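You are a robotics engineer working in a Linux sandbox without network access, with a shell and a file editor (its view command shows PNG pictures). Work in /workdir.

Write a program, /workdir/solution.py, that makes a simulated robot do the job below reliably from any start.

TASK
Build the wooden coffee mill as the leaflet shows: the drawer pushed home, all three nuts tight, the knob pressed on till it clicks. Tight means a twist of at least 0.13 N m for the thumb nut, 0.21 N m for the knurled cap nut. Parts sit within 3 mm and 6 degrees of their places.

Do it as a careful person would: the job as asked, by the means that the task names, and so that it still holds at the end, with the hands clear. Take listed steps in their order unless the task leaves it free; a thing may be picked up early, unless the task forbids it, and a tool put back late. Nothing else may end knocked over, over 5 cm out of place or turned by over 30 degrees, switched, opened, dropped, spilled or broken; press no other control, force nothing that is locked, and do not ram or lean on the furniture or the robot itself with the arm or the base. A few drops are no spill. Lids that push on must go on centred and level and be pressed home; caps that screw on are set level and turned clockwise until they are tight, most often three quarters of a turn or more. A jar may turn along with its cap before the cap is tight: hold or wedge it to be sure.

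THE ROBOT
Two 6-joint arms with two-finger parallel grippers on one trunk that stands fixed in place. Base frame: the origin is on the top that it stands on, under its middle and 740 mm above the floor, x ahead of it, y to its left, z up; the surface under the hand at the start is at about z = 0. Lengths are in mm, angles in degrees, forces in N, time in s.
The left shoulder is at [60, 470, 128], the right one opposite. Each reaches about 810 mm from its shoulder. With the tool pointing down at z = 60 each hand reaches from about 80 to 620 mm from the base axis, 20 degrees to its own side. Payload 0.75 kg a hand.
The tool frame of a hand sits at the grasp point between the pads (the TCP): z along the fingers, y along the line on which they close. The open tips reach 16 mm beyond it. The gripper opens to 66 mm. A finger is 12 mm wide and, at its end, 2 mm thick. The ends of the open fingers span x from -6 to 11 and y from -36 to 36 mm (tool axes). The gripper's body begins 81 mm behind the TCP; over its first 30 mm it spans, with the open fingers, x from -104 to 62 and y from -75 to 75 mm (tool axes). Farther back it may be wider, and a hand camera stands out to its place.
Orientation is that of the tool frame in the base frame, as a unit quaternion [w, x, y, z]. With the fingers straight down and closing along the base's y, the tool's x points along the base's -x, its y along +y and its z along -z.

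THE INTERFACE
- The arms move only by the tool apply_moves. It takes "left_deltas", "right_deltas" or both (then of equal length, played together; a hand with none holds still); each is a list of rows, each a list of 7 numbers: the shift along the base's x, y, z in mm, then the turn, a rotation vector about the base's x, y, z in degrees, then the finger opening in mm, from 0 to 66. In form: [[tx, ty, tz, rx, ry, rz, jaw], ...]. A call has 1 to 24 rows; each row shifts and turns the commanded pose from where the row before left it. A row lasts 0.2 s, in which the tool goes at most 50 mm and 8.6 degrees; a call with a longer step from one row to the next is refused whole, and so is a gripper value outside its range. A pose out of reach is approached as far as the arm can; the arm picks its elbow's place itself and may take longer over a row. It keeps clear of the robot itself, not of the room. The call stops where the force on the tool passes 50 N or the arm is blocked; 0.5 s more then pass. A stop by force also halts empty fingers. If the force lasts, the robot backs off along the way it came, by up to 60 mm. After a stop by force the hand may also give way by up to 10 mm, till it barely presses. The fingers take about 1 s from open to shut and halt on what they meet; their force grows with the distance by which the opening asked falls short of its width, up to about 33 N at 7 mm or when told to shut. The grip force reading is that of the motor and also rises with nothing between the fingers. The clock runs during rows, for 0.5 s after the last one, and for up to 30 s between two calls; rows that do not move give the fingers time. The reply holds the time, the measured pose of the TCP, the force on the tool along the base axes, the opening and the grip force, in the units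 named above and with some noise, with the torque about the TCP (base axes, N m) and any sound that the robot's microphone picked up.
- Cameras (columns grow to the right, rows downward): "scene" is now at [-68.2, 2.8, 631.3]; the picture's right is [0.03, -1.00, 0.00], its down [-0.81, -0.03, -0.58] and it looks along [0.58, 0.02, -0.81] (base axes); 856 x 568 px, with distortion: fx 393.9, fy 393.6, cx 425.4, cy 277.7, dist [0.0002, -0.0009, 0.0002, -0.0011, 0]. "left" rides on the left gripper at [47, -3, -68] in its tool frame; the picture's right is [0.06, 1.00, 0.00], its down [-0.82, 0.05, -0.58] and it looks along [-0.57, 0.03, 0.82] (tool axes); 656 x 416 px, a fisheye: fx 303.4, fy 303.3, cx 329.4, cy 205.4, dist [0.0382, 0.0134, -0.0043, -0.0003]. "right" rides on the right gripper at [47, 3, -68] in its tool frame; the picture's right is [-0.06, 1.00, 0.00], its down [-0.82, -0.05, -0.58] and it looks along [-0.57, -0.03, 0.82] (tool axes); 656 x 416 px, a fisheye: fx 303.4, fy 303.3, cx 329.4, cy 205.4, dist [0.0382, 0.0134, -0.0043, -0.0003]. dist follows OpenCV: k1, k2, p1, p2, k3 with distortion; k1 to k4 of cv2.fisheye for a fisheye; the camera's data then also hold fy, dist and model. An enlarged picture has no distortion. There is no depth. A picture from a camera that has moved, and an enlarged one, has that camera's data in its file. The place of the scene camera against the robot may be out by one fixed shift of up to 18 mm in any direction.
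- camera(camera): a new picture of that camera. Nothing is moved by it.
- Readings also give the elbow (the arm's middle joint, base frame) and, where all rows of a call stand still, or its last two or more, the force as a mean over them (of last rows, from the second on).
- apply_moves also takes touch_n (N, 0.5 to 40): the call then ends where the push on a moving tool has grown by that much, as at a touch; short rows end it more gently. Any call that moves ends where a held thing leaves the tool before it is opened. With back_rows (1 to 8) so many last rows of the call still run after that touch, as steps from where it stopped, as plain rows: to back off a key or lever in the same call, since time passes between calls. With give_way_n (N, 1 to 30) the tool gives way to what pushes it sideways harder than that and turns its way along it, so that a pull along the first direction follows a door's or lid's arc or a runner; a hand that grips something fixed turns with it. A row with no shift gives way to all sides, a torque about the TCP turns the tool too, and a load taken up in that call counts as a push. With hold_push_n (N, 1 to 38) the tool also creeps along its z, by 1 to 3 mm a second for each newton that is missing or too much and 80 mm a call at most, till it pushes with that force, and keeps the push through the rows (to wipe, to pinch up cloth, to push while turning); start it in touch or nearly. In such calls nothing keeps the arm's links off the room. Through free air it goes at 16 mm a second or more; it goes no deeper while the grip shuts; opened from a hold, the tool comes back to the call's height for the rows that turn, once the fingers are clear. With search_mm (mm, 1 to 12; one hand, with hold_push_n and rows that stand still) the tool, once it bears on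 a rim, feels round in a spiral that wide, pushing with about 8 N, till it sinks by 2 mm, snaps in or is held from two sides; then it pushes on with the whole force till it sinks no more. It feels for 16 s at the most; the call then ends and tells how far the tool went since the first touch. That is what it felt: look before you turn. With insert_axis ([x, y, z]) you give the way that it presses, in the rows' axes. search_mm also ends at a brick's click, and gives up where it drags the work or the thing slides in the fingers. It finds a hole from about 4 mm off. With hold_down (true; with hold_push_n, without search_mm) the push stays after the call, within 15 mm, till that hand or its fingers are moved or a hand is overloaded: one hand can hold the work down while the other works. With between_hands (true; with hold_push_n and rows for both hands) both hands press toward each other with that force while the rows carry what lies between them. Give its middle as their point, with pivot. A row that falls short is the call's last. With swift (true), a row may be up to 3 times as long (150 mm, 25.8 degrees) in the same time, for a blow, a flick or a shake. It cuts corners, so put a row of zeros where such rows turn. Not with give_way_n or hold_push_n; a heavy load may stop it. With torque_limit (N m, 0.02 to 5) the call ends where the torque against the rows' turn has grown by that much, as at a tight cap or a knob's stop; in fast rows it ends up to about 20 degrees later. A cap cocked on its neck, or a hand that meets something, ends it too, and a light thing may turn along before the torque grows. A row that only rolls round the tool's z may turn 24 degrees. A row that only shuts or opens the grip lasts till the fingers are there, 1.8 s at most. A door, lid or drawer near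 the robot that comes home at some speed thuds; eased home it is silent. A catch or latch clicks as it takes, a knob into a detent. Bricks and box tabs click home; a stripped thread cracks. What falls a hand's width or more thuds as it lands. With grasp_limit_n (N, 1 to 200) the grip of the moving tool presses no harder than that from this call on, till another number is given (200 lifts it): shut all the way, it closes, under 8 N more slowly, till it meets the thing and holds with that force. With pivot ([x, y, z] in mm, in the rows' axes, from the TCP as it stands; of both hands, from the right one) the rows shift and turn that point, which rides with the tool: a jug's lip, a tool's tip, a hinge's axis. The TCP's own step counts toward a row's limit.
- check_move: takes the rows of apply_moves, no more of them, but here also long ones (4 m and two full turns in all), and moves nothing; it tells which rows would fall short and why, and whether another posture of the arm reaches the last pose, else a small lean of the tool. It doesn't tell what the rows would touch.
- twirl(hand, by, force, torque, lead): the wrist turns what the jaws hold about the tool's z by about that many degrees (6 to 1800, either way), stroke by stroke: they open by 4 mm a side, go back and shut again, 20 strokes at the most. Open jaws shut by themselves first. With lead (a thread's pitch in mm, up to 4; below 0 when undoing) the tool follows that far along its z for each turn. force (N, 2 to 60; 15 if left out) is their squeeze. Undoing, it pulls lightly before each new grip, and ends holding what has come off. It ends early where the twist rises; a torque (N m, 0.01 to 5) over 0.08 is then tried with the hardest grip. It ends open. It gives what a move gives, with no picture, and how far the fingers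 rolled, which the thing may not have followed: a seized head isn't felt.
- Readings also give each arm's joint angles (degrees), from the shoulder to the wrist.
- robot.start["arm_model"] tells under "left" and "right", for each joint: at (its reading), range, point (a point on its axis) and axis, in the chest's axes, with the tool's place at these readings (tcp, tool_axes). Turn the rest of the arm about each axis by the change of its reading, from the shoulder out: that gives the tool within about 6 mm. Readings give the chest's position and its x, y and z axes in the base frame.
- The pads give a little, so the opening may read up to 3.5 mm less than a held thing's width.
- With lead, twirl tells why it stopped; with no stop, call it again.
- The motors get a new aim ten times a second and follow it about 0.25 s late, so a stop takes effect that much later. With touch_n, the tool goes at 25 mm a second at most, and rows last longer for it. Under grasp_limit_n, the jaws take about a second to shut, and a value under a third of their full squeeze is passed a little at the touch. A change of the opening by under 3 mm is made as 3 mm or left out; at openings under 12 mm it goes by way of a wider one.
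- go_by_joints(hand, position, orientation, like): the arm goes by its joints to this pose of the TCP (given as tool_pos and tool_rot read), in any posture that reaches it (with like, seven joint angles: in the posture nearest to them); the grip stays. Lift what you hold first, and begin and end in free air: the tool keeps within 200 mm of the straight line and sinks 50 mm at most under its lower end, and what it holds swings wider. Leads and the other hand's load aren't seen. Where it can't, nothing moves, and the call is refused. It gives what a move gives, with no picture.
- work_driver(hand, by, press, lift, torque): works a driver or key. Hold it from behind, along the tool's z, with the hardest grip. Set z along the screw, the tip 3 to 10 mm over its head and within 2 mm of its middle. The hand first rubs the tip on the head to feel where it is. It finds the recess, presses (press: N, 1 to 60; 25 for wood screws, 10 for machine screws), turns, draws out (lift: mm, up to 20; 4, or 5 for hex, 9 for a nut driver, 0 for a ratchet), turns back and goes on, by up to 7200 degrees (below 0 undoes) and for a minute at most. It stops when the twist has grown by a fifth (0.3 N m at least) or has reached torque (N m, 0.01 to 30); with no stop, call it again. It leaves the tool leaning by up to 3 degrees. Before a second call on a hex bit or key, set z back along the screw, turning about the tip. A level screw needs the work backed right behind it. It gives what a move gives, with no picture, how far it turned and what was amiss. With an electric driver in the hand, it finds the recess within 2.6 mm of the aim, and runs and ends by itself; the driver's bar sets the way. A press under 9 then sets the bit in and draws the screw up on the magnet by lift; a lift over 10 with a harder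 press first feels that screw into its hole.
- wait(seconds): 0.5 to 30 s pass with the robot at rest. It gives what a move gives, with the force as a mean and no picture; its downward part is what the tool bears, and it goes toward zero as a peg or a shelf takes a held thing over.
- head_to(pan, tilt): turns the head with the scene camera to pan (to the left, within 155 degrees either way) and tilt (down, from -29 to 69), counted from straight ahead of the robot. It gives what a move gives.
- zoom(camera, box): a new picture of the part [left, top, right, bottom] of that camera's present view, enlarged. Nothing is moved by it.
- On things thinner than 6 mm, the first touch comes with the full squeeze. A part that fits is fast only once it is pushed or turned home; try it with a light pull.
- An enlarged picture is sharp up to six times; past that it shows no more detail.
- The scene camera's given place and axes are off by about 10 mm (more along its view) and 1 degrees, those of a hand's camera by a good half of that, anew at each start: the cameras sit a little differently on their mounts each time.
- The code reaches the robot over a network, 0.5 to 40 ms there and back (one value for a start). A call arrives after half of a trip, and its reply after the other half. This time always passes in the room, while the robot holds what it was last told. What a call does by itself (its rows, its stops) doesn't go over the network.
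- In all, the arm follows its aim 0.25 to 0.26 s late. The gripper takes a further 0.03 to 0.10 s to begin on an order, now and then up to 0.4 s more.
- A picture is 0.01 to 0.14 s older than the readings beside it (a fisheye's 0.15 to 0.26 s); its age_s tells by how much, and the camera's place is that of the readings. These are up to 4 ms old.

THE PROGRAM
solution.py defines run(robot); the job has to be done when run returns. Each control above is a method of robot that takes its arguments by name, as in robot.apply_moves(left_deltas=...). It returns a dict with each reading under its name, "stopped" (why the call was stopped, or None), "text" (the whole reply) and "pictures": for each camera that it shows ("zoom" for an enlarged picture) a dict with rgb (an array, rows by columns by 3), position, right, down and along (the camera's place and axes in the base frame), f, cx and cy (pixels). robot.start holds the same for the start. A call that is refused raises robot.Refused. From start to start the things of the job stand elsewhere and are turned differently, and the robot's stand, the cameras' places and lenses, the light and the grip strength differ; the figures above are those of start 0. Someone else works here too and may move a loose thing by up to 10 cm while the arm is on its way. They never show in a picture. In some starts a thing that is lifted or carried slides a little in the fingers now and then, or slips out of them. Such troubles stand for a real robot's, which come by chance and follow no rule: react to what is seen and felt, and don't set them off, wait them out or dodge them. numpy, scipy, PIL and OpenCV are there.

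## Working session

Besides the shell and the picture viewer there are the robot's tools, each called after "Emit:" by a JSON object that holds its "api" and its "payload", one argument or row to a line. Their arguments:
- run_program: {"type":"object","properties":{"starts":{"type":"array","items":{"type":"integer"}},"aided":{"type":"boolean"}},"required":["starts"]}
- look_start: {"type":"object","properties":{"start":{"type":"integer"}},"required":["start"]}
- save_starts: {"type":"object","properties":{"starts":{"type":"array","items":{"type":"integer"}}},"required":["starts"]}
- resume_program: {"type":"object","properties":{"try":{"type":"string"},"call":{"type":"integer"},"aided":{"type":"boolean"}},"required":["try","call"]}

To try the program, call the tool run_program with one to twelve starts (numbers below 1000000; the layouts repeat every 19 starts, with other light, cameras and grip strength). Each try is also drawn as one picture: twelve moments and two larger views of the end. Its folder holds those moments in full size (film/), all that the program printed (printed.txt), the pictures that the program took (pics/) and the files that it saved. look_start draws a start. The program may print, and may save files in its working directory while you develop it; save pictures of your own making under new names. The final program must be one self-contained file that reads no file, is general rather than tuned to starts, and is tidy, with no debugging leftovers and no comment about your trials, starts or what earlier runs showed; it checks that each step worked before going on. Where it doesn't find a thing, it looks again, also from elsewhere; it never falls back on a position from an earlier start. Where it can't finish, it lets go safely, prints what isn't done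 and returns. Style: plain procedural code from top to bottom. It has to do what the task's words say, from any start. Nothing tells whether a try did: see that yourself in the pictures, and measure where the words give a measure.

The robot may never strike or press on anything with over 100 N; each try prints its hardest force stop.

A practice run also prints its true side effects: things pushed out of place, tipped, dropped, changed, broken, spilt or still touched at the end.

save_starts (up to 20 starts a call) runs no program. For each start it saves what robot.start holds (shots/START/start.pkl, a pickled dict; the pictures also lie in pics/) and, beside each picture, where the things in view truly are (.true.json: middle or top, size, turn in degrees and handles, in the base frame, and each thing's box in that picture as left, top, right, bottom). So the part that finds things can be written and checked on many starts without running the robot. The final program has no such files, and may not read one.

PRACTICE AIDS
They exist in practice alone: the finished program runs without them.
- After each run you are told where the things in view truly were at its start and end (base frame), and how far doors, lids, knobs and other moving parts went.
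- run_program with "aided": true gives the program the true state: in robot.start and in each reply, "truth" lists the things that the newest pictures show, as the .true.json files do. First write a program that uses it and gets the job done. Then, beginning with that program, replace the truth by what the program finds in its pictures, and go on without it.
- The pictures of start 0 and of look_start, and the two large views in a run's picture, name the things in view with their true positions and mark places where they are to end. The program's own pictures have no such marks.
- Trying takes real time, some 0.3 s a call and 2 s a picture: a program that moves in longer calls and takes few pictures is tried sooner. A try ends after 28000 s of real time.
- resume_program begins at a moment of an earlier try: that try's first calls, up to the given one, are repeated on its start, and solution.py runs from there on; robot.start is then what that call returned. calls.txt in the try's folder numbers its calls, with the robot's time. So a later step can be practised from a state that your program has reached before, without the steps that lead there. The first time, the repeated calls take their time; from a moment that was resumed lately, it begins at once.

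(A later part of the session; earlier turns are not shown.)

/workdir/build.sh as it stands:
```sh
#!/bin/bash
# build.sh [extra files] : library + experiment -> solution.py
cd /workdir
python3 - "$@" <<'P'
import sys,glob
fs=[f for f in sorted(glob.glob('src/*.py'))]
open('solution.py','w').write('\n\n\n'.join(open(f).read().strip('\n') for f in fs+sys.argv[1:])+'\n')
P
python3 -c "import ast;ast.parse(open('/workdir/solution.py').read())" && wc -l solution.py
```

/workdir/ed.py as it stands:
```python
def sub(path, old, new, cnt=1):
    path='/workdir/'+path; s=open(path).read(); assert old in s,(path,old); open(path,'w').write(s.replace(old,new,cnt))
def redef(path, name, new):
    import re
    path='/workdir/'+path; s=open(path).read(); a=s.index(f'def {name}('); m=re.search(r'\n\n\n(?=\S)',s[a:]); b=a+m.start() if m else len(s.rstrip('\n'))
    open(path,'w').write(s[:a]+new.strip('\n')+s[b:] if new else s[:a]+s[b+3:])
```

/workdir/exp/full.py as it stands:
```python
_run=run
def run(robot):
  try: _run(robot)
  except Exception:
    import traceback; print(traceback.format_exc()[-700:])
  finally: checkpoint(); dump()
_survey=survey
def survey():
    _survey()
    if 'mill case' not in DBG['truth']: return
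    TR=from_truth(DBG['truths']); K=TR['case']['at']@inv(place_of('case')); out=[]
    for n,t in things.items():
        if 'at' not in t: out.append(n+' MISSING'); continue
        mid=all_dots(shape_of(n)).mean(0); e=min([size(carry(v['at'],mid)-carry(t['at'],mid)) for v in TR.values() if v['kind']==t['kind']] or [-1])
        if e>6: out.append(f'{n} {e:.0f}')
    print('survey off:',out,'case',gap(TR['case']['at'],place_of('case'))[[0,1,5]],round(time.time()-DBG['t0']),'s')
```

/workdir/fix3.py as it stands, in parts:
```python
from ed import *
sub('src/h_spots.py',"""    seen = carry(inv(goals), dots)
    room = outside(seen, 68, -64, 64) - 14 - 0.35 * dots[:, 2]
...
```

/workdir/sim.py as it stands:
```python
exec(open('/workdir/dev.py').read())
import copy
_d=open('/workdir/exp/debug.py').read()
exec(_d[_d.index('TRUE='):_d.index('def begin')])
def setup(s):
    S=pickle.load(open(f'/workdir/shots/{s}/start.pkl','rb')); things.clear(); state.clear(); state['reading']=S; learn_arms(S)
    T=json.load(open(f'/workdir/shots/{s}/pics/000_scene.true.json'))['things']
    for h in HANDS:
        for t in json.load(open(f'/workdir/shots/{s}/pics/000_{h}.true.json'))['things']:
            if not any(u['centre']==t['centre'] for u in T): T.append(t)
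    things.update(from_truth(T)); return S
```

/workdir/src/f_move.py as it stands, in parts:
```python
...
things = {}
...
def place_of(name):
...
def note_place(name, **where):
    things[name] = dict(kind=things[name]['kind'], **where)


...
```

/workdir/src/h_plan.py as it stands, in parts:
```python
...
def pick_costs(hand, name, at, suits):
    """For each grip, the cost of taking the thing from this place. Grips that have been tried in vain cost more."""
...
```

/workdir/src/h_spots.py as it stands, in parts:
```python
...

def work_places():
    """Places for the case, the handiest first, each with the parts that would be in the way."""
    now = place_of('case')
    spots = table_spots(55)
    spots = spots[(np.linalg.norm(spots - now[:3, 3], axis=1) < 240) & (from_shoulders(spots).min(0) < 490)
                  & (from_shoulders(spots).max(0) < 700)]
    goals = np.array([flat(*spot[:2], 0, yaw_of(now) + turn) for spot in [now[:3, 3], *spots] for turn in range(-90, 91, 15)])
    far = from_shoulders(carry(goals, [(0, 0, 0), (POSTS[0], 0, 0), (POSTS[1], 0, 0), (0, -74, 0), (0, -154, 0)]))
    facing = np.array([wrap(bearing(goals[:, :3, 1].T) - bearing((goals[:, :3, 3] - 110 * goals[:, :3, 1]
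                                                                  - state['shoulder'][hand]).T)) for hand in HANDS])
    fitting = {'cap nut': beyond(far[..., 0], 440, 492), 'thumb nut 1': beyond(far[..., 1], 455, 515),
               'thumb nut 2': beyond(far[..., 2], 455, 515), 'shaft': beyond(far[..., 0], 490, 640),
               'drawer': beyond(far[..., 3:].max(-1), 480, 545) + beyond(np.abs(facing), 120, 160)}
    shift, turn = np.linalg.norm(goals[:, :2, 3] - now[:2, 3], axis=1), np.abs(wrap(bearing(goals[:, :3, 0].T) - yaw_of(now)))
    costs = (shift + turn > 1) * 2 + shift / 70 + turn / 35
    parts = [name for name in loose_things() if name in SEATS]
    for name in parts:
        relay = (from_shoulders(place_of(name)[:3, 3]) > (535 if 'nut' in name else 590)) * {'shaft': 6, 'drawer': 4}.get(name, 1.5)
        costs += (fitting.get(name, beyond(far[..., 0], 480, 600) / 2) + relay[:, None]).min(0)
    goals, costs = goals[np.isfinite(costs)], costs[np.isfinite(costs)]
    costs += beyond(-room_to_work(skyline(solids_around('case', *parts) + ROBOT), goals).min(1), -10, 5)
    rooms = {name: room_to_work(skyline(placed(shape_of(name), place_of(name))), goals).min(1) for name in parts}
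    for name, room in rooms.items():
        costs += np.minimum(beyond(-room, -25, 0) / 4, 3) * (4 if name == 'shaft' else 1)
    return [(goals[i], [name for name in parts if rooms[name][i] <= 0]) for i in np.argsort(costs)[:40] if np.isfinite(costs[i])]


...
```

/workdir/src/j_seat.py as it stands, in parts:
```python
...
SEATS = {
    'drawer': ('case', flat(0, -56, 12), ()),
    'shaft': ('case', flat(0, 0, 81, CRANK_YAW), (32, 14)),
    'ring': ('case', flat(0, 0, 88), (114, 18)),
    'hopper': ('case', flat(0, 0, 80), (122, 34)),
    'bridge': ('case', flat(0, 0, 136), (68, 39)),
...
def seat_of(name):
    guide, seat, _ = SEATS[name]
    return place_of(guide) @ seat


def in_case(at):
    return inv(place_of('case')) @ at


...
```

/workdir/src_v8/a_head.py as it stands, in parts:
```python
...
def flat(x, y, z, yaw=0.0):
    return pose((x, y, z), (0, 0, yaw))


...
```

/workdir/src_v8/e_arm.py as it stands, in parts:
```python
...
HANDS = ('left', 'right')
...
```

```bash
cd /workdir && cat > fix5.py <<'EOF'
from ed import *
sub('src/h_spots.py',"""    return [(goals[i], [name for name in parts if rooms[name][i] <= 0]) for i in np.argsort(costs)[:40] if np.isfinite(costs[i])]
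""","""    hopeless = hemmed_in(flat(2000, 0, 0))
    while costs.min(initial=np.inf) < np.inf:
        i = costs.argmin()
        hemmed = hemmed_in(goals[i]) - hopeless
        if all(map(can_take, hemmed)):
            yield goals[i], [name for name in parts if rooms[name][i] <= 0 or name in hemmed]
            costs[(np.abs(goals - goals[i]) < [0.01, 0.01, 0.01, 25]).all((1, 2))] = np.inf
        else:
            costs[np.linalg.norm(goals[:, :3, 3] - goals[i, :3, 3], axis=1) < 25] = np.inf
""")
sub('src/h_spots.py','''def work_places():''','''def can_take(name):
    return any(pick_costs(hand, name, place_of(name), lambda grip: True).min() < 6 for hand in HANDS)


def hemmed_in(goal):
    """The parts that no hand could take in their turn, if the mill were built at this place."""
    known, names = dict(things), set()
    note_place('case', at=goal)
    for name in SEATS:
        if 'at' in things[name] and not can_take(name):
            names.add(name)
        note_place(name, seat=in_case(seat_of(name)))
    things.update(known)
    return names


def work_places():''')
EOF
python3 fix5.py; (python3 an23.py 0 1 2 3 4 5 6 7 8 9 > o1.txt 2>&1 &  python3 an23.py 10 11 12 13 14 15 16 17 18 > o2.txt 2>&1; wait); cat o1.txt o2.txt | sed 's/thumb nut /T/g; s/ H[23]\.[0-9]//g; s/ H6.3//; s/ inf R/ R/g'
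```

```text
0 9s [538. 420.] slide [-212.   24.  -30.] 1.4|T1 R3.7|T2 R1.4 H7.8||knob 7.6
1 13s [518. 460.] aside bridge 3.5|aside wheel 0.5|slide [-106.    7.   45.] 2.6||T2 R4.0||knob 10.5 R5.3
2 10s [445. 629.] slide [-38. 101. -60.] 1.3|drawer R6.4|||cap nut R2.3
3 13s [442. 555.] aside crank 1.3|slide [-33.  35.  90.] 2.2|||cap nut R4.2|knob 6.0
4 10s [547. 432.] aside knob 0.4|slide [ -88. -158.   45.] 3.1|T1 R1.5|T2 R4.9|
5 11s [451. 536.] slide [-43.  23.  90.] 2.1|||cap nut R5.3|knob 6.6
6 13s [454. 565.] slide [-55. -19.  90.] 0.9|drawer R3.5|T1 R1.0||cap nut R3.5|knob 6.1
7 11s [565. 454.] slide [-95. -16.  30.] 2.4|ring 7.2||T2 R4.3|cap nut R1.4|knob 7.1
8 10s [307. 635.] aside knob 2.7|slide [ 80.  34. -15.] 1.6|hopper 7.5|bridge 7.5| H7.9|T2 R1.8||knob 7.3
9 12s [514. 456.] aside crank 1.0|aside knob 0.4|slide [-212.  -81.  -90.] 2.7|drawer R6.1|T1 R5.3|||knob 7.0
10 11s [511. 453.] slide [-28.  17. -15.] 0.7|T1 R4.5|||knob 6.7
11 14s [442. 529.] aside knob 2.4|slide [-39.  -1. -15.] 0.6|drawer R8.8||T2 R1.4|cap nut R5.4
12 15s [446. 532.] slide [-60.   4.  75.] 1.8|drawer R5.9|||cap nut R7.8
13 8s [670. 409.] aside wheel 0.6|slide [-36. -14. -15.] 0.6|T1 R0.4|||knob 7.3
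14 16s [432. 558.] aside wheel 1.6|slide [ 0.  0. 75.] 0.6|T1 R1.6||cap nut R5.0|knob 10.6 R4.9
15 15s [536. 451.] aside ring 1.0|aside collar 0.3|slide [-24.   1.  30.] 1.3|T1 R1.4|T2 R4.6||knob 10.4 R5.1
16 11s [508. 449.] aside cap nut 0.4|slide [-205.  -73.  -75.] 4.2|T1 R2.9|T2 R0.9||knob 7.0
17 10s [523. 434.] aside crank 0.4|slide [-195.  -20.   15.] 4.2|T1 R2.8||
18 11s [522. 465.] aside collar 0.2|slide [-90. -40.  45.] 2.7||T2 R4.3|
```

```bash
cd /workdir && ./build.sh exp/debug.py exp/full.py && python3 chk.py; rm -rf runs/02*/pics runs/030*/pics
```

```text
2440 solution.py
unused ['finger_solids', 'finger_screen', 'Image', 'begin', 'restore', 'again']
```

Emit:
{"api": "run_program", "payload": {
  "starts": [1,3,4,5,6,7,8,9,11,12,13,14],
  "aided": true
}}

```text
start 1: the program ran to its end; ended at 656 s after 439 calls; force stops 0; side effects: none; picture: runs/032_start1/film.png
truly, at the start (base frame, mm): mill case middle [301.0, -37.0, 73.0], turned -100.0 degrees; burr shaft middle [83.0, 108.0, 50.0], turned -167.0 degrees; ring burr middle [338.0, 248.0, 4.0], turned 170.0 degrees; mill hopper middle [478.0, 229.0, 20.0], turned -78.0 degrees; bearing bridge middle [165.0, -2.0, 0.0], turned 139.0 degrees; nylon collar middle [317.0, 94.0, 1.0], turned -74.0 degrees; notched wheel middle [156.0, -95.0, -1.0], turned 166.0 degrees; mill crank middle [259.0, -141.0, 7.0], turned -177.0 degrees; mill drawer middle [349.0, -273.0, 15.0], turned 1.0 degrees; thumb nut middle [574.0, 317.0, 1.0], turned -109.0 degrees; thumb nut middle [140.0, 198.0, 1.0], turned -82.0 degrees; knurled cap nut middle [134.0, -271.0, 4.0], turned 64.0 degrees; crank knob middle [212.0, -409.0, 9.0], turned 32.0 degrees; leaflet middle [544.0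, -204.0, 127.0], turned -95.0 degrees; shaft block middle [423.0, 77.0, 3.0], turned -100.0 degrees
truly, at the end (base frame, mm): mill case middle [194.0, -28.0, 73.0], turned -56.0 degrees; burr shaft middle [83.0, 108.0, 50.0], turned -167.0 degrees; ring burr middle [338.0, 248.0, 4.0], turned 170.0 degrees; mill hopper middle [478.0, 229.0, 20.0], turned -78.0 degrees; bearing bridge middle [225.0, -239.0, 0.0], turned 79.0 degrees; nylon collar middle [317.0, 94.0, 1.0], turned -74.0 degrees; notched wheel middle [149.0, -180.0, -1.0], turned -164.0 degrees; mill crank middle [259.0, -141.0, 7.0], turned -177.0 degrees; mill drawer middle [98.0, -88.0, 23.0], turned -60.0 degrees; thumb nut middle [574.0, 317.0, 1.0], turned -109.0 degrees; thumb nut middle [140.0, 198.0, 1.0], turned -82.0 degrees; knurled cap nut middle [134.0, -271.0, 4.0], turned 64.0 degrees; crank knob middle [212.0, -409.0, 9.0], turned 32.0 degrees; leaflet middle [548.0, -203.0, 127.0], turned -94.0 degrees
[62] survey off: ['leaflet 8'] case [ 0.12  0.37 -0.24] 207 s
[124] Trying again, as the drawer is not where it was.
[192] Trying again, as the drawer does not go into its opening.
[269] Trying again, as the drawer does not go into its opening.
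[346] Trying again, as the drawer does not go into its opening.
[413] Trying again, as the drawer is not home.
[437] Stopped: the drawer is not home. Not done: drawer, shaft, ring, hopper, bridge, thumb nut 1, thumb nut 2, collar, wheel, crank, cap nut, knob
[439] real time 1016 {'head_to': (5, 6), 'zoom': (93, 137), 'apply_moves': (267, 495), 'camera': (47, 61), 'go_by_joints': (27, 25)} began 10:38:51

start 3: the program ran to its end; ended at 1777 s after 1085 calls; force stops 0; side effects: shaft block was pushed out of place; picture: runs/032_start3/film.png
truly, at the start (base frame, mm): mill case middle [258.0, 25.0, 74.0], turned -90.0 degrees; burr shaft middle [417.0, 13.0, 52.0], turned 77.0 degrees; ring burr middle [237.0, 299.0, 5.0], turned -114.0 degrees; mill hopper middle [137.0, 293.0, 21.0], turned 180.0 degrees; bearing bridge middle [79.0, 187.0, 1.0], turned 23.0 degrees; nylon collar middle [334.0, -123.0, 2.0], turned -49.0 degrees; notched wheel middle [107.0, 61.0, 0.0], turned 146.0 degrees; mill crank middle [257.0, -133.0, 8.0], turned 82.0 degrees; mill drawer middle [71.0, -280.0, 16.0], turned -117.0 degrees; thumb nut middle [335.0, 352.0, 2.0], turned -8.0 degrees; thumb nut middle [448.0, 93.0, 2.0], turned 152.0 degrees; knurled cap nut middle [81.0, -39.0, 5.0], turned -59.0 degrees; crank knob middle [121.0, -104.0, 10.0], turned 164.0 degrees; shaft block middle [346.0, 171.0, 4.0], turned -80.0 degrees
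truly, at the end (base frame, mm): mill case middle [330.0, 120.0, 74.0], turned -133.0 degrees; burr shaft middle [330.0, 120.0, 132.0], turned -79.0 degrees; ring burr middle [330.0, 120.0, 93.0], turned -134.0 degrees; mill hopper middle [330.0, 120.0, 101.0], turned 73.0 degrees; bearing bridge middle [329.0, 121.0, 137.0], turned 47.0 degrees; nylon collar middle [330.0, 120.0, 148.0], turned -60.0 degrees; notched wheel middle [329.0, 120.0, 159.0], turned -138.0 degrees; mill crank middle [341.0, 83.0, 177.0], turned -73.0 degrees; mill drawer middle [313.0, 137.0, 28.0], turned -133.0 degrees; thumb nut middle [364.0, 157.0, 148.0], turned -72.0 degrees; thumb nut middle [296.0, 84.0, 148.0], turned 140.0 degrees; knurled cap nut middle [330.0, 120.0, 187.0], turned 1.0 degrees; crank knob middle [353.0, 44.0, 193.0], turned -57.0 degrees; shaft block middle [437.0, 162.0, 4.0], turned -32.0 degrees
[69] survey off: ['leaflet 11'] case [-2.27 -0.42  0.34] 278 s
[102] Trying again, as the case slipped from the fingers.
[193] Trying again, as the drawer is not home.
[219] Trying again, as the drawer is not home.
[495] Trying again, as the thumb nut 1 is not on its thread.
[649] Trying again, as the case is not where it was.
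[704] Trying again, as the case is not where it was.
[1085] real time 3150 {'zoom': (178, 209), 'go_by_joints': (54, 101), 'camera': (119, 130), 'apply_moves': (730, 2260), 'head_to': (4, 5)} began 10:39:04

start 4: the program ran to its end; ended at 1143 s after 877 calls; force stops 0; side effects: none; picture: runs/032_start4/film.png
truly, at the start (base frame, mm): mill case middle [283.0, 98.0, 70.0], turned -109.0 degrees; burr shaft middle [378.0, -143.0, 48.0], turned 95.0 degrees; ring burr middle [350.0, 287.0, 2.0], turned -151.0 degrees; mill hopper middle [502.0, 252.0, 17.0], turned 163.0 degrees; bearing bridge middle [88.0, 93.0, -3.0], turned -30.0 degrees; nylon collar middle [143.0, -343.0, -1.0], turned -37.0 degrees; notched wheel middle [94.0, -219.0, -3.0], turned -13.0 degrees; mill crank middle [316.0, -104.0, 5.0], turned 66.0 degrees; mill drawer middle [459.0, -283.0, 12.0], turned 57.0 degrees; thumb nut middle [512.0, 99.0, -1.0], turned -123.0 degrees; thumb nut middle [267.0, 303.0, -1.0], turned 131.0 degrees; knurled cap nut middle [330.0, -296.0, 2.0], turned -113.0 degrees; crank knob middle [156.0, -136.0, 6.0], turned 92.0 degrees; shaft block middle [443.0, 166.0, 0.0], turned -97.0 degrees; leaflet middle [657.0, 39.0, 125.0], turned -97.0 degrees
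truly, at the end (base frame, mm): mill case middle [203.0, -41.0, 70.0], turned -61.0 degrees; burr shaft middle [203.0, -41.0, 128.0], turned 119.0 degrees; ring burr middle [328.0, 107.0, 2.0], turned -147.0 degrees; mill hopper middle [502.0, 252.0, 17.0], turned 163.0 degrees; bearing bridge middle [88.0, 93.0, -3.0], turned -30.0 degrees; nylon collar middle [143.0, -343.0, -1.0], turned -37.0 degrees; notched wheel middle [94.0, -219.0, -3.0], turned -13.0 degrees; mill crank middle [316.0, -104.0, 5.0], turned 66.0 degrees; mill drawer middle [182.0, -54.0, 24.0], turned -61.0 degrees; thumb nut middle [512.0, 99.0, -1.0], turned -123.0 degrees; thumb nut middle [267.0, 303.0, -1.0], turned 131.0 degrees; knurled cap nut middle [330.0, -296.0, 2.0], turned -113.0 degrees; crank knob middle [180.0, -212.0, 6.0], turned 93.0 degrees; shaft block middle [443.0, 166.0, 0.0], turned -97.0 degrees
[73] survey off: ['drawer 6'] case [ 2.36 -1.03  0.23] 298 s
[340] Trying again, as the ring does not go on.
[461] Trying again, as the ring does not go on.
[582] Trying again, as the ring does not go on.
[715] Trying again, as the ring does not go on.
[742] Trying again, as the ring slipped from the fingers.
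[866] Stopped: the ring does not go on. Not done: ring, hopper, bridge, thumb nut 1, thumb nut 2, collar, wheel, crank, cap nut, knob
[877] real time 1703 {'zoom': (119, 168), 'go_by_joints': (53, 50), 'apply_moves': (641, 1098), 'head_to': (4, 5), 'camera': (60, 74)} began 10:39:18

start 5: the program ran to its end; ended at 269 s after 120 calls; force stops 0; side effects: none; picture: runs/032_start5/film.png
truly, at the start (base frame, mm): mill case middle [253.0, 22.0, 72.0], turned -92.0 degrees; burr shaft middle [385.0, -27.0, 50.0], turned -30.0 degrees; ring burr middle [180.0, 262.0, 4.0], turned -159.0 degrees; mill hopper middle [310.0, 262.0, 19.0], turned -118.0 degrees; bearing bridge middle [362.0, 335.0, -1.0], turned -12.0 degrees; nylon collar middle [107.0, -90.0, 1.0], turned 6.0 degrees; notched wheel middle [307.0, -210.0, -1.0], turned -23.0 degrees; mill crank middle [132.0, -171.0, 7.0], turned 124.0 degrees; mill drawer middle [210.0, -282.0, 14.0], turned 174.0 degrees; thumb nut middle [149.0, 347.0, 1.0], turned -84.0 degrees; thumb nut middle [349.0, 125.0, 1.0], turned 92.0 degrees; knurled cap nut middle [389.0, -350.0, 4.0], turned -66.0 degrees; crank knob middle [327.0, -313.0, 8.0], turned 160.0 degrees; shaft block middle [401.0, 99.0, 21.0], turned -101.0 degrees; leaflet middle [581.0, -139.0, 127.0], turned -106.0 degrees
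truly, at the end (base frame, mm): mill case middle [168.0, 30.0, 72.0], turned -150.0 degrees; burr shaft middle [385.0, -27.0, 50.0], turned -30.0 degrees; ring burr middle [180.0, 262.0, 4.0], turned -159.0 degrees; mill hopper middle [310.0, 262.0, 19.0], turned -118.0 degrees; bearing bridge middle [362.0, 335.0, -1.0], turned -12.0 degrees; nylon collar middle [107.0, -90.0, 1.0], turned 6.0 degrees; notched wheel middle [307.0, -210.0, -1.0], turned -23.0 degrees; mill crank middle [132.0, -171.0, 7.0], turned 124.0 degrees; mill drawer middle [210.0, -282.0, 14.0], turned 174.0 degrees; thumb nut middle [149.0, 347.0, 1.0], turned -84.0 degrees; thumb nut middle [349.0, 125.0, 1.0], turned 92.0 degrees; knurled cap nut middle [389.0, -350.0, 4.0], turned -66.0 degrees; crank knob middle [327.0, -313.0, 8.0], turned 160.0 degrees; shaft block middle [401.0, 99.0, 21.0], turned -101.0 degrees; leaflet middle [581.0, -139.0, 127.0], turned -106.0 degrees
[74] survey off: ['leaflet 10'] case [-3.04  0.84 -0.15] 316 s
[88] Trying again, as the case slipped from the fingers.
[111] Trying again, as no grip brings the drawer into the mill.
[113] Trying again, as no grip brings the drawer into the mill.
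[115] Trying again, as no grip brings the drawer into the mill.
[117] Trying again, as no grip brings the drawer into the mill.
[119] Stopped: no grip brings the drawer into the mill. Not done: drawer, shaft, ring, hopper, bridge, thumb nut 1, thumb nut 2, collar, wheel, crank, cap nut, knob
[120] real time 581 {'go_by_joints': (6, 6), 'camera': (14, 23), 'head_to': (4, 5), 'zoom': (42, 71), 'apply_moves': (54, 159)} began 10:39:03

start 6: the program ran to its end; ended at 256 s after 114 calls; force stops 0; side effects: none; picture: runs/032_start6/film.png
truly, at the start (base frame, mm): mill case middle [310.0, 79.0, 74.0], turned -99.0 degrees; burr shaft middle [451.0, 13.0, 52.0], turned -21.0 degrees; ring burr middle [465.0, 257.0, 6.0], turned 146.0 degrees; mill hopper middle [439.0, 436.0, 21.0], turned -38.0 degrees; bearing bridge middle [209.0, 417.0, 1.0], turned -120.0 degrees; nylon collar middle [142.0, 247.0, 3.0], turned 34.0 degrees; notched wheel middle [409.0, -205.0, 1.0], turned -142.0 degrees; mill crank middle [118.0, -15.0, 9.0], turned 60.0 degrees; mill drawer middle [178.0, -325.0, 16.0], turned -65.0 degrees; thumb nut middle [226.0, 178.0, 3.0], turned 0.0 degrees; thumb nut middle [273.0, 261.0, 3.0], turned 9.0 degrees; knurled cap nut middle [394.0, -39.0, 6.0], turned 120.0 degrees; crank knob middle [319.0, -74.0, 10.0], turned 148.0 degrees; leaflet middle [607.0, 56.0, 129.0], turned -103.0 degrees; shaft block middle [401.0, 189.0, 4.0], turned -104.0 degrees
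truly, at the end (base frame, mm): mill case middle [250.0, 61.0, 74.0], turned -20.0 degrees; burr shaft middle [451.0, 13.0, 52.0], turned -21.0 degrees; ring burr middle [465.0, 257.0, 6.0], turned 146.0 degrees; mill hopper middle [439.0, 436.0, 21.0], turned -38.0 degrees; bearing bridge middle [209.0, 417.0, 1.0], turned -120.0 degrees; nylon collar middle [142.0, 247.0, 3.0], turned 34.0 degrees; notched wheel middle [409.0, -205.0, 1.0], turned -142.0 degrees; mill crank middle [118.0, -15.0, 9.0], turned 60.0 degrees; mill drawer middle [178.0, -325.0, 16.0], turned -65.0 degrees; thumb nut middle [226.0, 178.0, 3.0], turned 0.0 degrees; thumb nut middle [273.0, 261.0, 3.0], turned 9.0 degrees; knurled cap nut middle [394.0, -39.0, 6.0], turned 120.0 degrees; crank knob middle [319.0, -74.0, 10.0], turned 148.0 degrees; shaft block middle [401.0, 189.0, 4.0], turned -104.0 degrees
[83] survey off: ['case 7', 'leaflet 14', 'drawer 9', 'hopper 7', 'crank 7', 'wheel 8', 'collar 7', 'thumb nut 2 6', 'knob 8', 'shaft 8', 'block 8', 'cap nut 7'] case [-6.83 -1.81 -0.63] 376 s
[103] Trying again, as no grip brings the drawer into the mill.
[105] Trying again, as no grip brings the drawer into the mill.
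[107] Trying again, as no grip brings the drawer into the mill.
[109] Trying again, as no grip brings the drawer into the mill.
[111] Trying again, as no grip brings the drawer into the mill.
[113] Stopped: no grip brings the drawer into the mill. Not done: drawer, shaft, ring, hopper, bridge, thumb nut 1, thumb nut 2, collar, wheel, crank, cap nut, knob
[114] real time 591 {'zoom': (47, 87), 'go_by_joints': (3, 2), 'head_to': (4, 5), 'camera': (14, 26), 'apply_moves': (46, 141)} began 10:39:08

start 7: the program ran to its end; ended at 1614 s after 1010 calls; force stops 0; side effects: none; picture: runs/032_start7/film.png
truly, at the start (base frame, mm): mill case middle [350.0, -44.0, 71.0], turned -98.0 degrees; burr shaft middle [391.0, 167.0, 49.0], turned -159.0 degrees; ring burr middle [432.0, 455.0, 3.0], turned 6.0 degrees; mill hopper middle [427.0, 353.0, 18.0], turned 29.0 degrees; bearing bridge middle [94.0, 228.0, -2.0], turned 80.0 degrees; nylon collar middle [242.0, 44.0, 0.0], turned -44.0 degrees; notched wheel middle [162.0, 77.0, -2.0], turned 102.0 degrees; mill crank middle [341.0, -186.0, 6.0], turned 12.0 degrees; mill drawer middle [158.0, -294.0, 13.0], turned 102.0 degrees; thumb nut middle [488.0, 238.0, 0.0], turned 30.0 degrees; thumb nut middle [610.0, 177.0, 0.0], turned -162.0 degrees; knurled cap nut middle [130.0, -22.0, 3.0], turned 128.0 degrees; crank knob middle [291.0, 166.0, 7.0], turned 106.0 degrees; shaft block middle [459.0, 145.0, 1.0], turned -94.0 degrees; leaflet middle [637.0, -112.0, 126.0], turned -104.0 degrees
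truly, at the end (base frame, mm): mill case middle [277.0, -58.0, 71.0], turned -65.0 degrees; burr shaft middle [277.0, -58.0, 130.0], turned 164.0 degrees; ring burr middle [277.0, -58.0, 91.0], turned -64.0 degrees; mill hopper middle [276.0, -59.0, 98.0], turned -44.0 degrees; bearing bridge middle [277.0, -59.0, 134.0], turned 116.0 degrees; nylon collar middle [277.0, -59.0, 146.0], turned -122.0 degrees; notched wheel middle [277.0, -59.0, 157.0], turned 151.0 degrees; mill crank middle [316.0, -63.0, 175.0], turned -7.0 degrees; mill drawer middle [255.0, -69.0, 25.0], turned -64.0 degrees; thumb nut middle [256.0, -13.0, 146.0], turned 111.0 degrees; thumb nut middle [298.0, -104.0, 146.0], turned -174.0 degrees; knurled cap nut middle [277.0, -58.0, 185.0], turned 141.0 degrees; crank knob middle [356.0, -68.0, 190.0], turned -128.0 degrees; shaft block middle [459.0, 145.0, 1.0], turned -94.0 degrees
[63] survey off: ['leaflet 9'] case [-4.31  0.11 -0.61] 237 s
[122] Trying again, as the drawer slipped from the fingers.
[279] Trying again, as the ring slipped from the fingers.
[1010] real time 2870 {'go_by_joints': (46, 84), 'apply_moves': (687, 2035), 'camera': (106, 125), 'head_to': (6, 7), 'zoom': (165, 200)} began 10:39:24

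start 8: the program ran to its end; ended at 1396 s after 1039 calls; force stops 0; side effects: none; picture: runs/032_start8/film.png
truly, at the start (base frame, mm): mill case middle [10.0, 131.0, 75.0], turned 93.0 degrees; burr shaft middle [-101.0, 74.0, 53.0], turned -11.0 degrees; ring burr middle [-127.0, 152.0, 7.0], turned -3.0 degrees; mill hopper middle [146.0, -295.0, 22.0], turned -1.0 degrees; bearing bridge middle [36.0, -80.0, 2.0], turned -5.0 degrees; nylon collar middle [226.0, 407.0, 4.0], turned 117.0 degrees; notched wheel middle [104.0, 28.0, 2.0], turned -3.0 degrees; mill crank middle [-63.0, 314.0, 10.0], turned 165.0 degrees; mill drawer middle [179.0, 284.0, 17.0], turned 71.0 degrees; thumb nut middle [229.0, 45.0, 4.0], turned 56.0 degrees; thumb nut middle [185.0, -141.0, 4.0], turned 76.0 degrees; knurled cap nut middle [-168.0, 245.0, 7.0], turned 144.0 degrees; crank knob middle [124.0, 181.0, 11.0], turned 35.0 degrees; shaft block middle [-96.0, -27.0, 5.0], turned 95.0 degrees
truly, at the end (base frame, mm): mill case middle [88.0, 173.0, 75.0], turned 83.0 degrees; burr shaft middle [88.0, 172.0, 133.0], turned 85.0 degrees; ring burr middle [-86.0, 196.0, 7.0], turned -161.0 degrees; mill hopper middle [146.0, -295.0, 22.0], turned -1.0 degrees; bearing bridge middle [36.0, -80.0, 2.0], turned -5.0 degrees; nylon collar middle [226.0, 407.0, 4.0], turned 117.0 degrees; notched wheel middle [104.0, 28.0, 2.0], turned -3.0 degrees; mill crank middle [-63.0, 314.0, 10.0], turned 165.0 degrees; mill drawer middle [111.0, 169.0, 29.0], turned 83.0 degrees; thumb nut middle [229.0, 45.0, 4.0], turned 56.0 degrees; thumb nut middle [185.0, -141.0, 4.0], turned 76.0 degrees; knurled cap nut middle [-168.0, 245.0, 7.0], turned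 144.0 degrees; crank knob middle [-195.0, 351.0, 11.0], turned -138.0 degrees
[145] survey off: ['leaflet 20'] case [-2.1   0.42  0.83] 653 s
[278] Trying again, as the shaft is not where it was.
[424] Trying again, as the ring does not go on.
[542] Trying again, as the ring does not go on.
[666] Trying again, as the ring does not go on.
[790] Trying again, as the ring does not go on.
[908] Trying again, as the ring does not go on.
[1026] Stopped: the ring does not go on. Not done: ring, hopper, bridge, thumb nut 1, thumb nut 2, collar, wheel, crank, cap nut, knob
[1039] real time 2213 {'camera': (79, 97), 'apply_moves': (727, 1306), 'go_by_joints': (58, 60), 'zoom': (166, 266), 'head_to': (9, 15)} began 10:38:52

start 9: the program ran to its end; ended at 651 s after 368 calls; force stops 0; side effects: none; picture: runs/032_start9/film.png
truly, at the start (base frame, mm): mill case middle [392.0, 51.0, 76.0], turned 171.0 degrees; burr shaft middle [208.0, 332.0, 53.0], turned -87.0 degrees; ring burr middle [314.0, 450.0, 7.0], turned -11.0 degrees; mill hopper middle [353.0, 314.0, 23.0], turned 166.0 degrees; bearing bridge middle [257.0, 227.0, 3.0], turned 170.0 degrees; nylon collar middle [146.0, 106.0, 4.0], turned 67.0 degrees; notched wheel middle [452.0, -217.0, 2.0], turned 36.0 degrees; mill crank middle [229.0, 81.0, 10.0], turned -35.0 degrees; mill drawer middle [71.0, -265.0, 18.0], turned 170.0 degrees; thumb nut middle [291.0, 518.0, 4.0], turned 13.0 degrees; thumb nut middle [73.0, 132.0, 4.0], turned 102.0 degrees; knurled cap nut middle [292.0, -216.0, 7.0], turned 141.0 degrees; crank knob middle [339.0, -67.0, 12.0], turned -97.0 degrees; shaft block middle [387.0, 188.0, 25.0], turned -89.0 degrees; leaflet middle [607.0, 37.0, 130.0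], turned -90.0 degrees
truly, at the end (base frame, mm): mill case middle [150.0, -32.0, 76.0], turned 88.0 degrees; burr shaft middle [150.0, -33.0, 134.0], turned -152.0 degrees; ring burr middle [357.0, 440.0, 21.0], turned -144.0 degrees; mill hopper middle [353.0, 314.0, 23.0], turned 166.0 degrees; bearing bridge middle [257.0, 227.0, 3.0], turned 170.0 degrees; nylon collar middle [146.0, 106.0, 4.0], turned 67.0 degrees; notched wheel middle [452.0, -217.0, 2.0], turned 36.0 degrees; mill crank middle [31.0, 185.0, 10.0], turned -96.0 degrees; mill drawer middle [174.0, -33.0, 30.0], turned 88.0 degrees; thumb nut middle [291.0, 518.0, 4.0], turned 13.0 degrees; thumb nut middle [73.0, 132.0, 4.0], turned 102.0 degrees; knurled cap nut middle [292.0, -216.0, 7.0], turned 141.0 degrees; crank knob middle [355.0, -225.0, 12.0], turned 57.0 degrees; shaft block middle [387.0, 188.0, 25.0], turned -89.0 degrees
[77] survey off: ['leaflet 8', 'hopper 6', 'thumb nut 1 7', 'ring 6'] case [-2.39  3.95  0.24] 315 s
[139] Trying again, as the case slipped from the fingers.
[327] Trying again, as the ring slipped from the fingers.
[343] Trying again, as no grip brings the ring into the mill.
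[349] Trying again, as no grip brings the ring into the mill.
[355] Trying again, as no grip brings the ring into the mill.
[361] Trying again, as no grip brings the ring into the mill.
[367] Stopped: no grip brings the ring into the mill. Not done: ring, hopper, bridge, thumb nut 1, thumb nut 2, collar, wheel, crank, cap nut, knob
[368] real time 987 {'apply_moves': (227, 455), 'go_by_joints': (18, 16), 'head_to': (5, 5), 'zoom': (88, 135), 'camera': (30, 40)} began 10:39:25

start 11: the program ran to its end; ended at 955 s after 714 calls; force stops 0; side effects: none; picture: runs/032_start11/film.png
truly, at the start (base frame, mm): mill case middle [219.0, 46.0, 71.0], turned -120.0 degrees; burr shaft middle [262.0, -89.0, 57.0], turned 121.0 degrees; ring burr middle [527.0, 184.0, 2.0], turned 119.0 degrees; mill hopper middle [525.0, 317.0, 18.0], turned 161.0 degrees; bearing bridge middle [373.0, 200.0, -2.0], turned -41.0 degrees; nylon collar middle [226.0, -196.0, -1.0], turned 76.0 degrees; notched wheel middle [266.0, -99.0, -3.0], turned 58.0 degrees; mill crank middle [260.0, -310.0, 5.0], turned 92.0 degrees; mill drawer middle [34.0, -131.0, 13.0], turned -123.0 degrees; thumb nut middle [228.0, 416.0, -1.0], turned -21.0 degrees; thumb nut middle [432.0, 36.0, -1.0], turned -2.0 degrees; knurled cap nut middle [159.0, -109.0, 2.0], turned -169.0 degrees; crank knob middle [122.0, 114.0, 7.0], turned -75.0 degrees; shaft block middle [373.0, 112.0, 20.0], turned -120.0 degrees
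truly, at the end (base frame, mm): mill case middle [179.0, 40.0, 71.0], turned -141.0 degrees; burr shaft middle [179.0, 40.0, 129.0], turned 159.0 degrees; ring burr middle [76.0, 193.0, 2.0], turned 31.0 degrees; mill hopper middle [525.0, 317.0, 18.0], turned 161.0 degrees; bearing bridge middle [373.0, 200.0, -2.0], turned -41.0 degrees; nylon collar middle [226.0, -196.0, -1.0], turned 76.0 degrees; notched wheel middle [265.0, -100.0, -3.0], turned 58.0 degrees; mill crank middle [260.0, -310.0, 5.0], turned 92.0 degrees; mill drawer middle [164.0, 59.0, 25.0], turned -141.0 degrees; thumb nut middle [228.0, 416.0, -1.0], turned -21.0 degrees; thumb nut middle [432.0, 36.0, -1.0], turned -2.0 degrees; knurled cap nut middle [159.0, -109.0, 2.0], turned -169.0 degrees; crank knob middle [193.0, 241.0, 7.0], turned -69.0 degrees; shaft block middle [373.0, 112.0, 20.0], turned -120.0 degrees; leaflet middle [508.0, -117.0, 125.0], turned -121.0 degrees
[73] survey off: ['leaflet 12', 'hopper 7', 'ring 6', 'shaft 9'] case [-0.03  2.6   0.35] 303 s
[118] Trying again, as the fingers do not get round the drawer.
[340] Trying again, as the ring does not go on.
[344] Trying again, as the ring slipped from the fingers.
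[454] Trying again, as the ring does not go on.
[458] Trying again, as the ring slipped from the fingers.
[581] Trying again, as the ring does not go on.
[702] Stopped: the ring does not go on. Not done: ring, hopper, bridge, thumb nut 1, thumb nut 2, collar, wheel, crank, cap nut, knob
[714] real time 1554 {'camera': (53, 62), 'head_to': (6, 7), 'go_by_joints': (42, 47), 'zoom': (111, 152), 'apply_moves': (502, 960)} began 10:39:21

start 12: the program ran to its end; ended at 1181 s after 934 calls; force stops 0; side effects: none; picture: runs/032_start12/film.png
truly, at the start (base frame, mm): mill case middle [255.0, 41.0, 77.0], turned -100.0 degrees; burr shaft middle [376.0, 171.0, 55.0], turned 175.0 degrees; ring burr middle [93.0, 135.0, 9.0], turned -148.0 degrees; mill hopper middle [270.0, 284.0, 24.0], turned 121.0 degrees; bearing bridge middle [155.0, 230.0, 4.0], turned -94.0 degrees; nylon collar middle [395.0, 102.0, 6.0], turned -12.0 degrees; notched wheel middle [404.0, 5.0, 4.0], turned -167.0 degrees; mill crank middle [254.0, -190.0, 12.0], turned 124.0 degrees; mill drawer middle [281.0, -327.0, 19.0], turned 104.0 degrees; thumb nut middle [7.0, 104.0, 6.0], turned -145.0 degrees; thumb nut middle [135.0, 337.0, 6.0], turned 28.0 degrees; knurled cap nut middle [56.0, 65.0, 9.0], turned -58.0 degrees; crank knob middle [413.0, -171.0, 13.0], turned 92.0 degrees; shaft block middle [314.0, 186.0, 7.0], turned -87.0 degrees; leaflet middle [538.0, 116.0, 132.0], turned -84.0 degrees
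truly, at the end (base frame, mm): mill case middle [197.0, 48.0, 77.0], turned -34.0 degrees; burr shaft middle [197.0, 48.0, 135.0], turned 147.0 degrees; ring burr middle [46.0, 191.0, 9.0], turned 125.0 degrees; mill hopper middle [270.0, 284.0, 24.0], turned 121.0 degrees; bearing bridge middle [155.0, 230.0, 4.0], turned -94.0 degrees; nylon collar middle [395.0, 102.0, 6.0], turned -12.0 degrees; notched wheel middle [404.0, 5.0, 4.0], turned -167.0 degrees; mill crank middle [254.0, -190.0, 12.0], turned 124.0 degrees; mill drawer middle [183.0, 28.0, 31.0], turned -34.0 degrees; thumb nut middle [7.0, 104.0, 6.0], turned -145.0 degrees; thumb nut middle [135.0, 337.0, 6.0], turned 28.0 degrees; knurled cap nut middle [56.0, 65.0, 9.0], turned -58.0 degrees; crank knob middle [413.0, -171.0, 13.0], turned 92.0 degrees; shaft block middle [314.0, 186.0, 7.0], turned -87.0 degrees; leaflet middle [538.0, 116.0, 132.0], turned -84.0 degrees
[74] survey off: ['leaflet 8'] case [-1.55 -0.07 -0.41] 325 s
[311] Trying again, as the ring does not go on.
[434] Trying again, as the ring does not go on.
[556] Trying again, as the ring does not go on.
[680] Trying again, as the ring does not go on.
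[800] Trying again, as the ring does not go on.
[922] Stopped: the ring does not go on. Not done: ring, hopper, bridge, thumb nut 1, thumb nut 2, collar, wheel, crank, cap nut, knob
[934] real time 1861 {'go_by_joints': (55, 58), 'head_to': (4, 4), 'apply_moves': (683, 1195), 'camera': (66, 77), 'zoom': (126, 177)} began 10:39:08

start 13: the program ran to its end; ended at 1453 s after 1097 calls; force stops 0; side effects: none; picture: runs/032_start13/film.png
truly, at the start (base frame, mm): mill case middle [351.0, -136.0, 72.0], turned -98.0 degrees; burr shaft middle [157.0, -209.0, 49.0], turned -136.0 degrees; ring burr middle [479.0, -179.0, 3.0], turned 106.0 degrees; mill hopper middle [458.0, 65.0, 19.0], turned -11.0 degrees; bearing bridge middle [168.0, -1.0, -1.0], turned -20.0 degrees; nylon collar middle [364.0, -37.0, 0.0], turned 113.0 degrees; notched wheel middle [219.0, -76.0, -2.0], turned -93.0 degrees; mill crank middle [330.0, -311.0, 6.0], turned -166.0 degrees; mill drawer middle [253.0, -463.0, 14.0], turned 54.0 degrees; thumb nut middle [254.0, 112.0, 0.0], turned -112.0 degrees; thumb nut middle [267.0, 49.0, 0.0], turned 172.0 degrees; knurled cap nut middle [427.0, -359.0, 3.0], turned 146.0 degrees; crank knob middle [488.0, -98.0, 8.0], turned 33.0 degrees; shaft block middle [436.0, -17.0, 2.0], turned -96.0 degrees; leaflet middle [651.0, -95.0, 126.0], turned -101.0 degrees
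truly, at the end (base frame, mm): mill case middle [310.0, -159.0, 72.0], turned -128.0 degrees; burr shaft middle [309.0, -159.0, 130.0], turned 169.0 degrees; ring burr middle [128.0, -107.0, 3.0], turned -100.0 degrees; mill hopper middle [458.0, 65.0, 19.0], turned -11.0 degrees; bearing bridge middle [168.0, -1.0, -1.0], turned -20.0 degrees; nylon collar middle [364.0, -37.0, 0.0], turned 113.0 degrees; notched wheel middle [34.0, -167.0, -2.0], turned -123.0 degrees; mill crank middle [330.0, -311.0, 6.0], turned -166.0 degrees; mill drawer middle [291.0, -144.0, 26.0], turned -128.0 degrees; thumb nut middle [254.0, 112.0, 0.0], turned -112.0 degrees; thumb nut middle [267.0, 49.0, 0.0], turned 172.0 degrees; knurled cap nut middle [427.0, -359.0, 3.0], turned 146.0 degrees; crank knob middle [488.0, -98.0, 8.0], turned 33.0 degrees
[91] survey off: ['leaflet 10', 'cap nut 6'] case [-4.18  0.78 -0.38] 357 s
[215] Trying again, as the drawer does not go into its opening.
[484] Trying again, as the ring does not go on.
[607] Trying again, as the ring does not go on.
[722] Trying again, as the ring does not go on.
[844] Trying again, as the ring does not go on.
[962] Trying again, as the ring does not go on.
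[1085] Stopped: the ring does not go on. Not done: ring, hopper, bridge, thumb nut 1, thumb nut 2, collar, wheel, crank, cap nut, knob
[1097] real time 2174 {'apply_moves': (782, 1380), 'zoom': (146, 203), 'go_by_joints': (65, 69), 'camera': (92, 115), 'head_to': (12, 24)} began 10:38:51

start 14: the program ran to its end; ended at 849 s after 395 calls; force stops 0; side effects: none; picture: runs/032_start14/film.png
truly, at the start (base frame, mm): mill case middle [214.0, 66.0, 72.0], turned -75.0 degrees; burr shaft middle [98.0, -50.0, 49.0], turned 147.0 degrees; ring burr middle [118.0, 252.0, 3.0], turned -175.0 degrees; mill hopper middle [257.0, 430.0, 19.0], turned 29.0 degrees; bearing bridge middle [3.0, 295.0, -1.0], turned -108.0 degrees; nylon collar middle [194.0, -265.0, 0.0], turned -140.0 degrees; notched wheel middle [225.0, -68.0, -2.0], turned 125.0 degrees; mill crank middle [308.0, -78.0, 6.0], turned 123.0 degrees; mill drawer middle [70.0, -158.0, 14.0], turned -102.0 degrees; thumb nut middle [163.0, 184.0, 0.0], turned -161.0 degrees; thumb nut middle [210.0, 268.0, 0.0], turned 146.0 degrees; knurled cap nut middle [344.0, -230.0, 3.0], turned 150.0 degrees; crank knob middle [102.0, 168.0, 8.0], turned 176.0 degrees; shaft block middle [285.0, 201.0, 2.0], turned -79.0 degrees; leaflet middle [522.0, 135.0, 126.0], turned -73.0 degrees
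truly, at the end (base frame, mm): mill case middle [219.0, 64.0, 72.0], turned -4.0 degrees; burr shaft middle [98.0, -50.0, 49.0], turned 147.0 degrees; ring burr middle [118.0, 252.0, 3.0], turned -175.0 degrees; mill hopper middle [257.0, 430.0, 19.0], turned 29.0 degrees; bearing bridge middle [3.0, 295.0, -1.0], turned -108.0 degrees; nylon collar middle [194.0, -265.0, 0.0], turned -140.0 degrees; notched wheel middle [412.0, -146.0, -2.0], turned 21.0 degrees; mill crank middle [308.0, -78.0, 6.0], turned 123.0 degrees; mill drawer middle [-9.0, -120.0, 14.0], turned -100.0 degrees; thumb nut middle [163.0, 184.0, 0.0], turned -161.0 degrees; thumb nut middle [210.0, 268.0, 0.0], turned 146.0 degrees; knurled cap nut middle [344.0, -230.0, 3.0], turned 150.0 degrees; crank knob middle [102.0, 168.0, 8.0], turned 176.0 degrees; shaft block middle [285.0, 201.0, 2.0], turned -79.0 degrees; leaflet middle [522.0, 135.0, 126.0], turned -73.0 degrees
[70] survey off: ['leaflet 15', 'drawer 7', 'hopper 7', 'crank 6', 'wheel 7', 'collar 8', 'thumb nut 1 7', 'thumb nut 2 7', 'shaft 7', 'block 7'] case [-5.1  -2.67 -0.53] 268 s
[146] Trying again, as the drawer is not where it was.
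[208] Trying again, as the right arm does not get through.
[261] Trying again, as the right arm does not get through.
[304] Trying again, as the right arm does not get through.
[361] Trying again, as the right arm does not get through.
[390] Stopped: the right arm does not get through. Not done: drawer, shaft, ring, hopper, bridge, thumb nut 1, thumb nut 2, collar, wheel, crank, cap nut, knob
[391] real time 1149 {'camera': (41, 53), 'head_to': (5, 6), 'apply_moves': (250, 535), 'go_by_joints': (30, 23), 'zoom': (65, 103)} began 10:38:50
```

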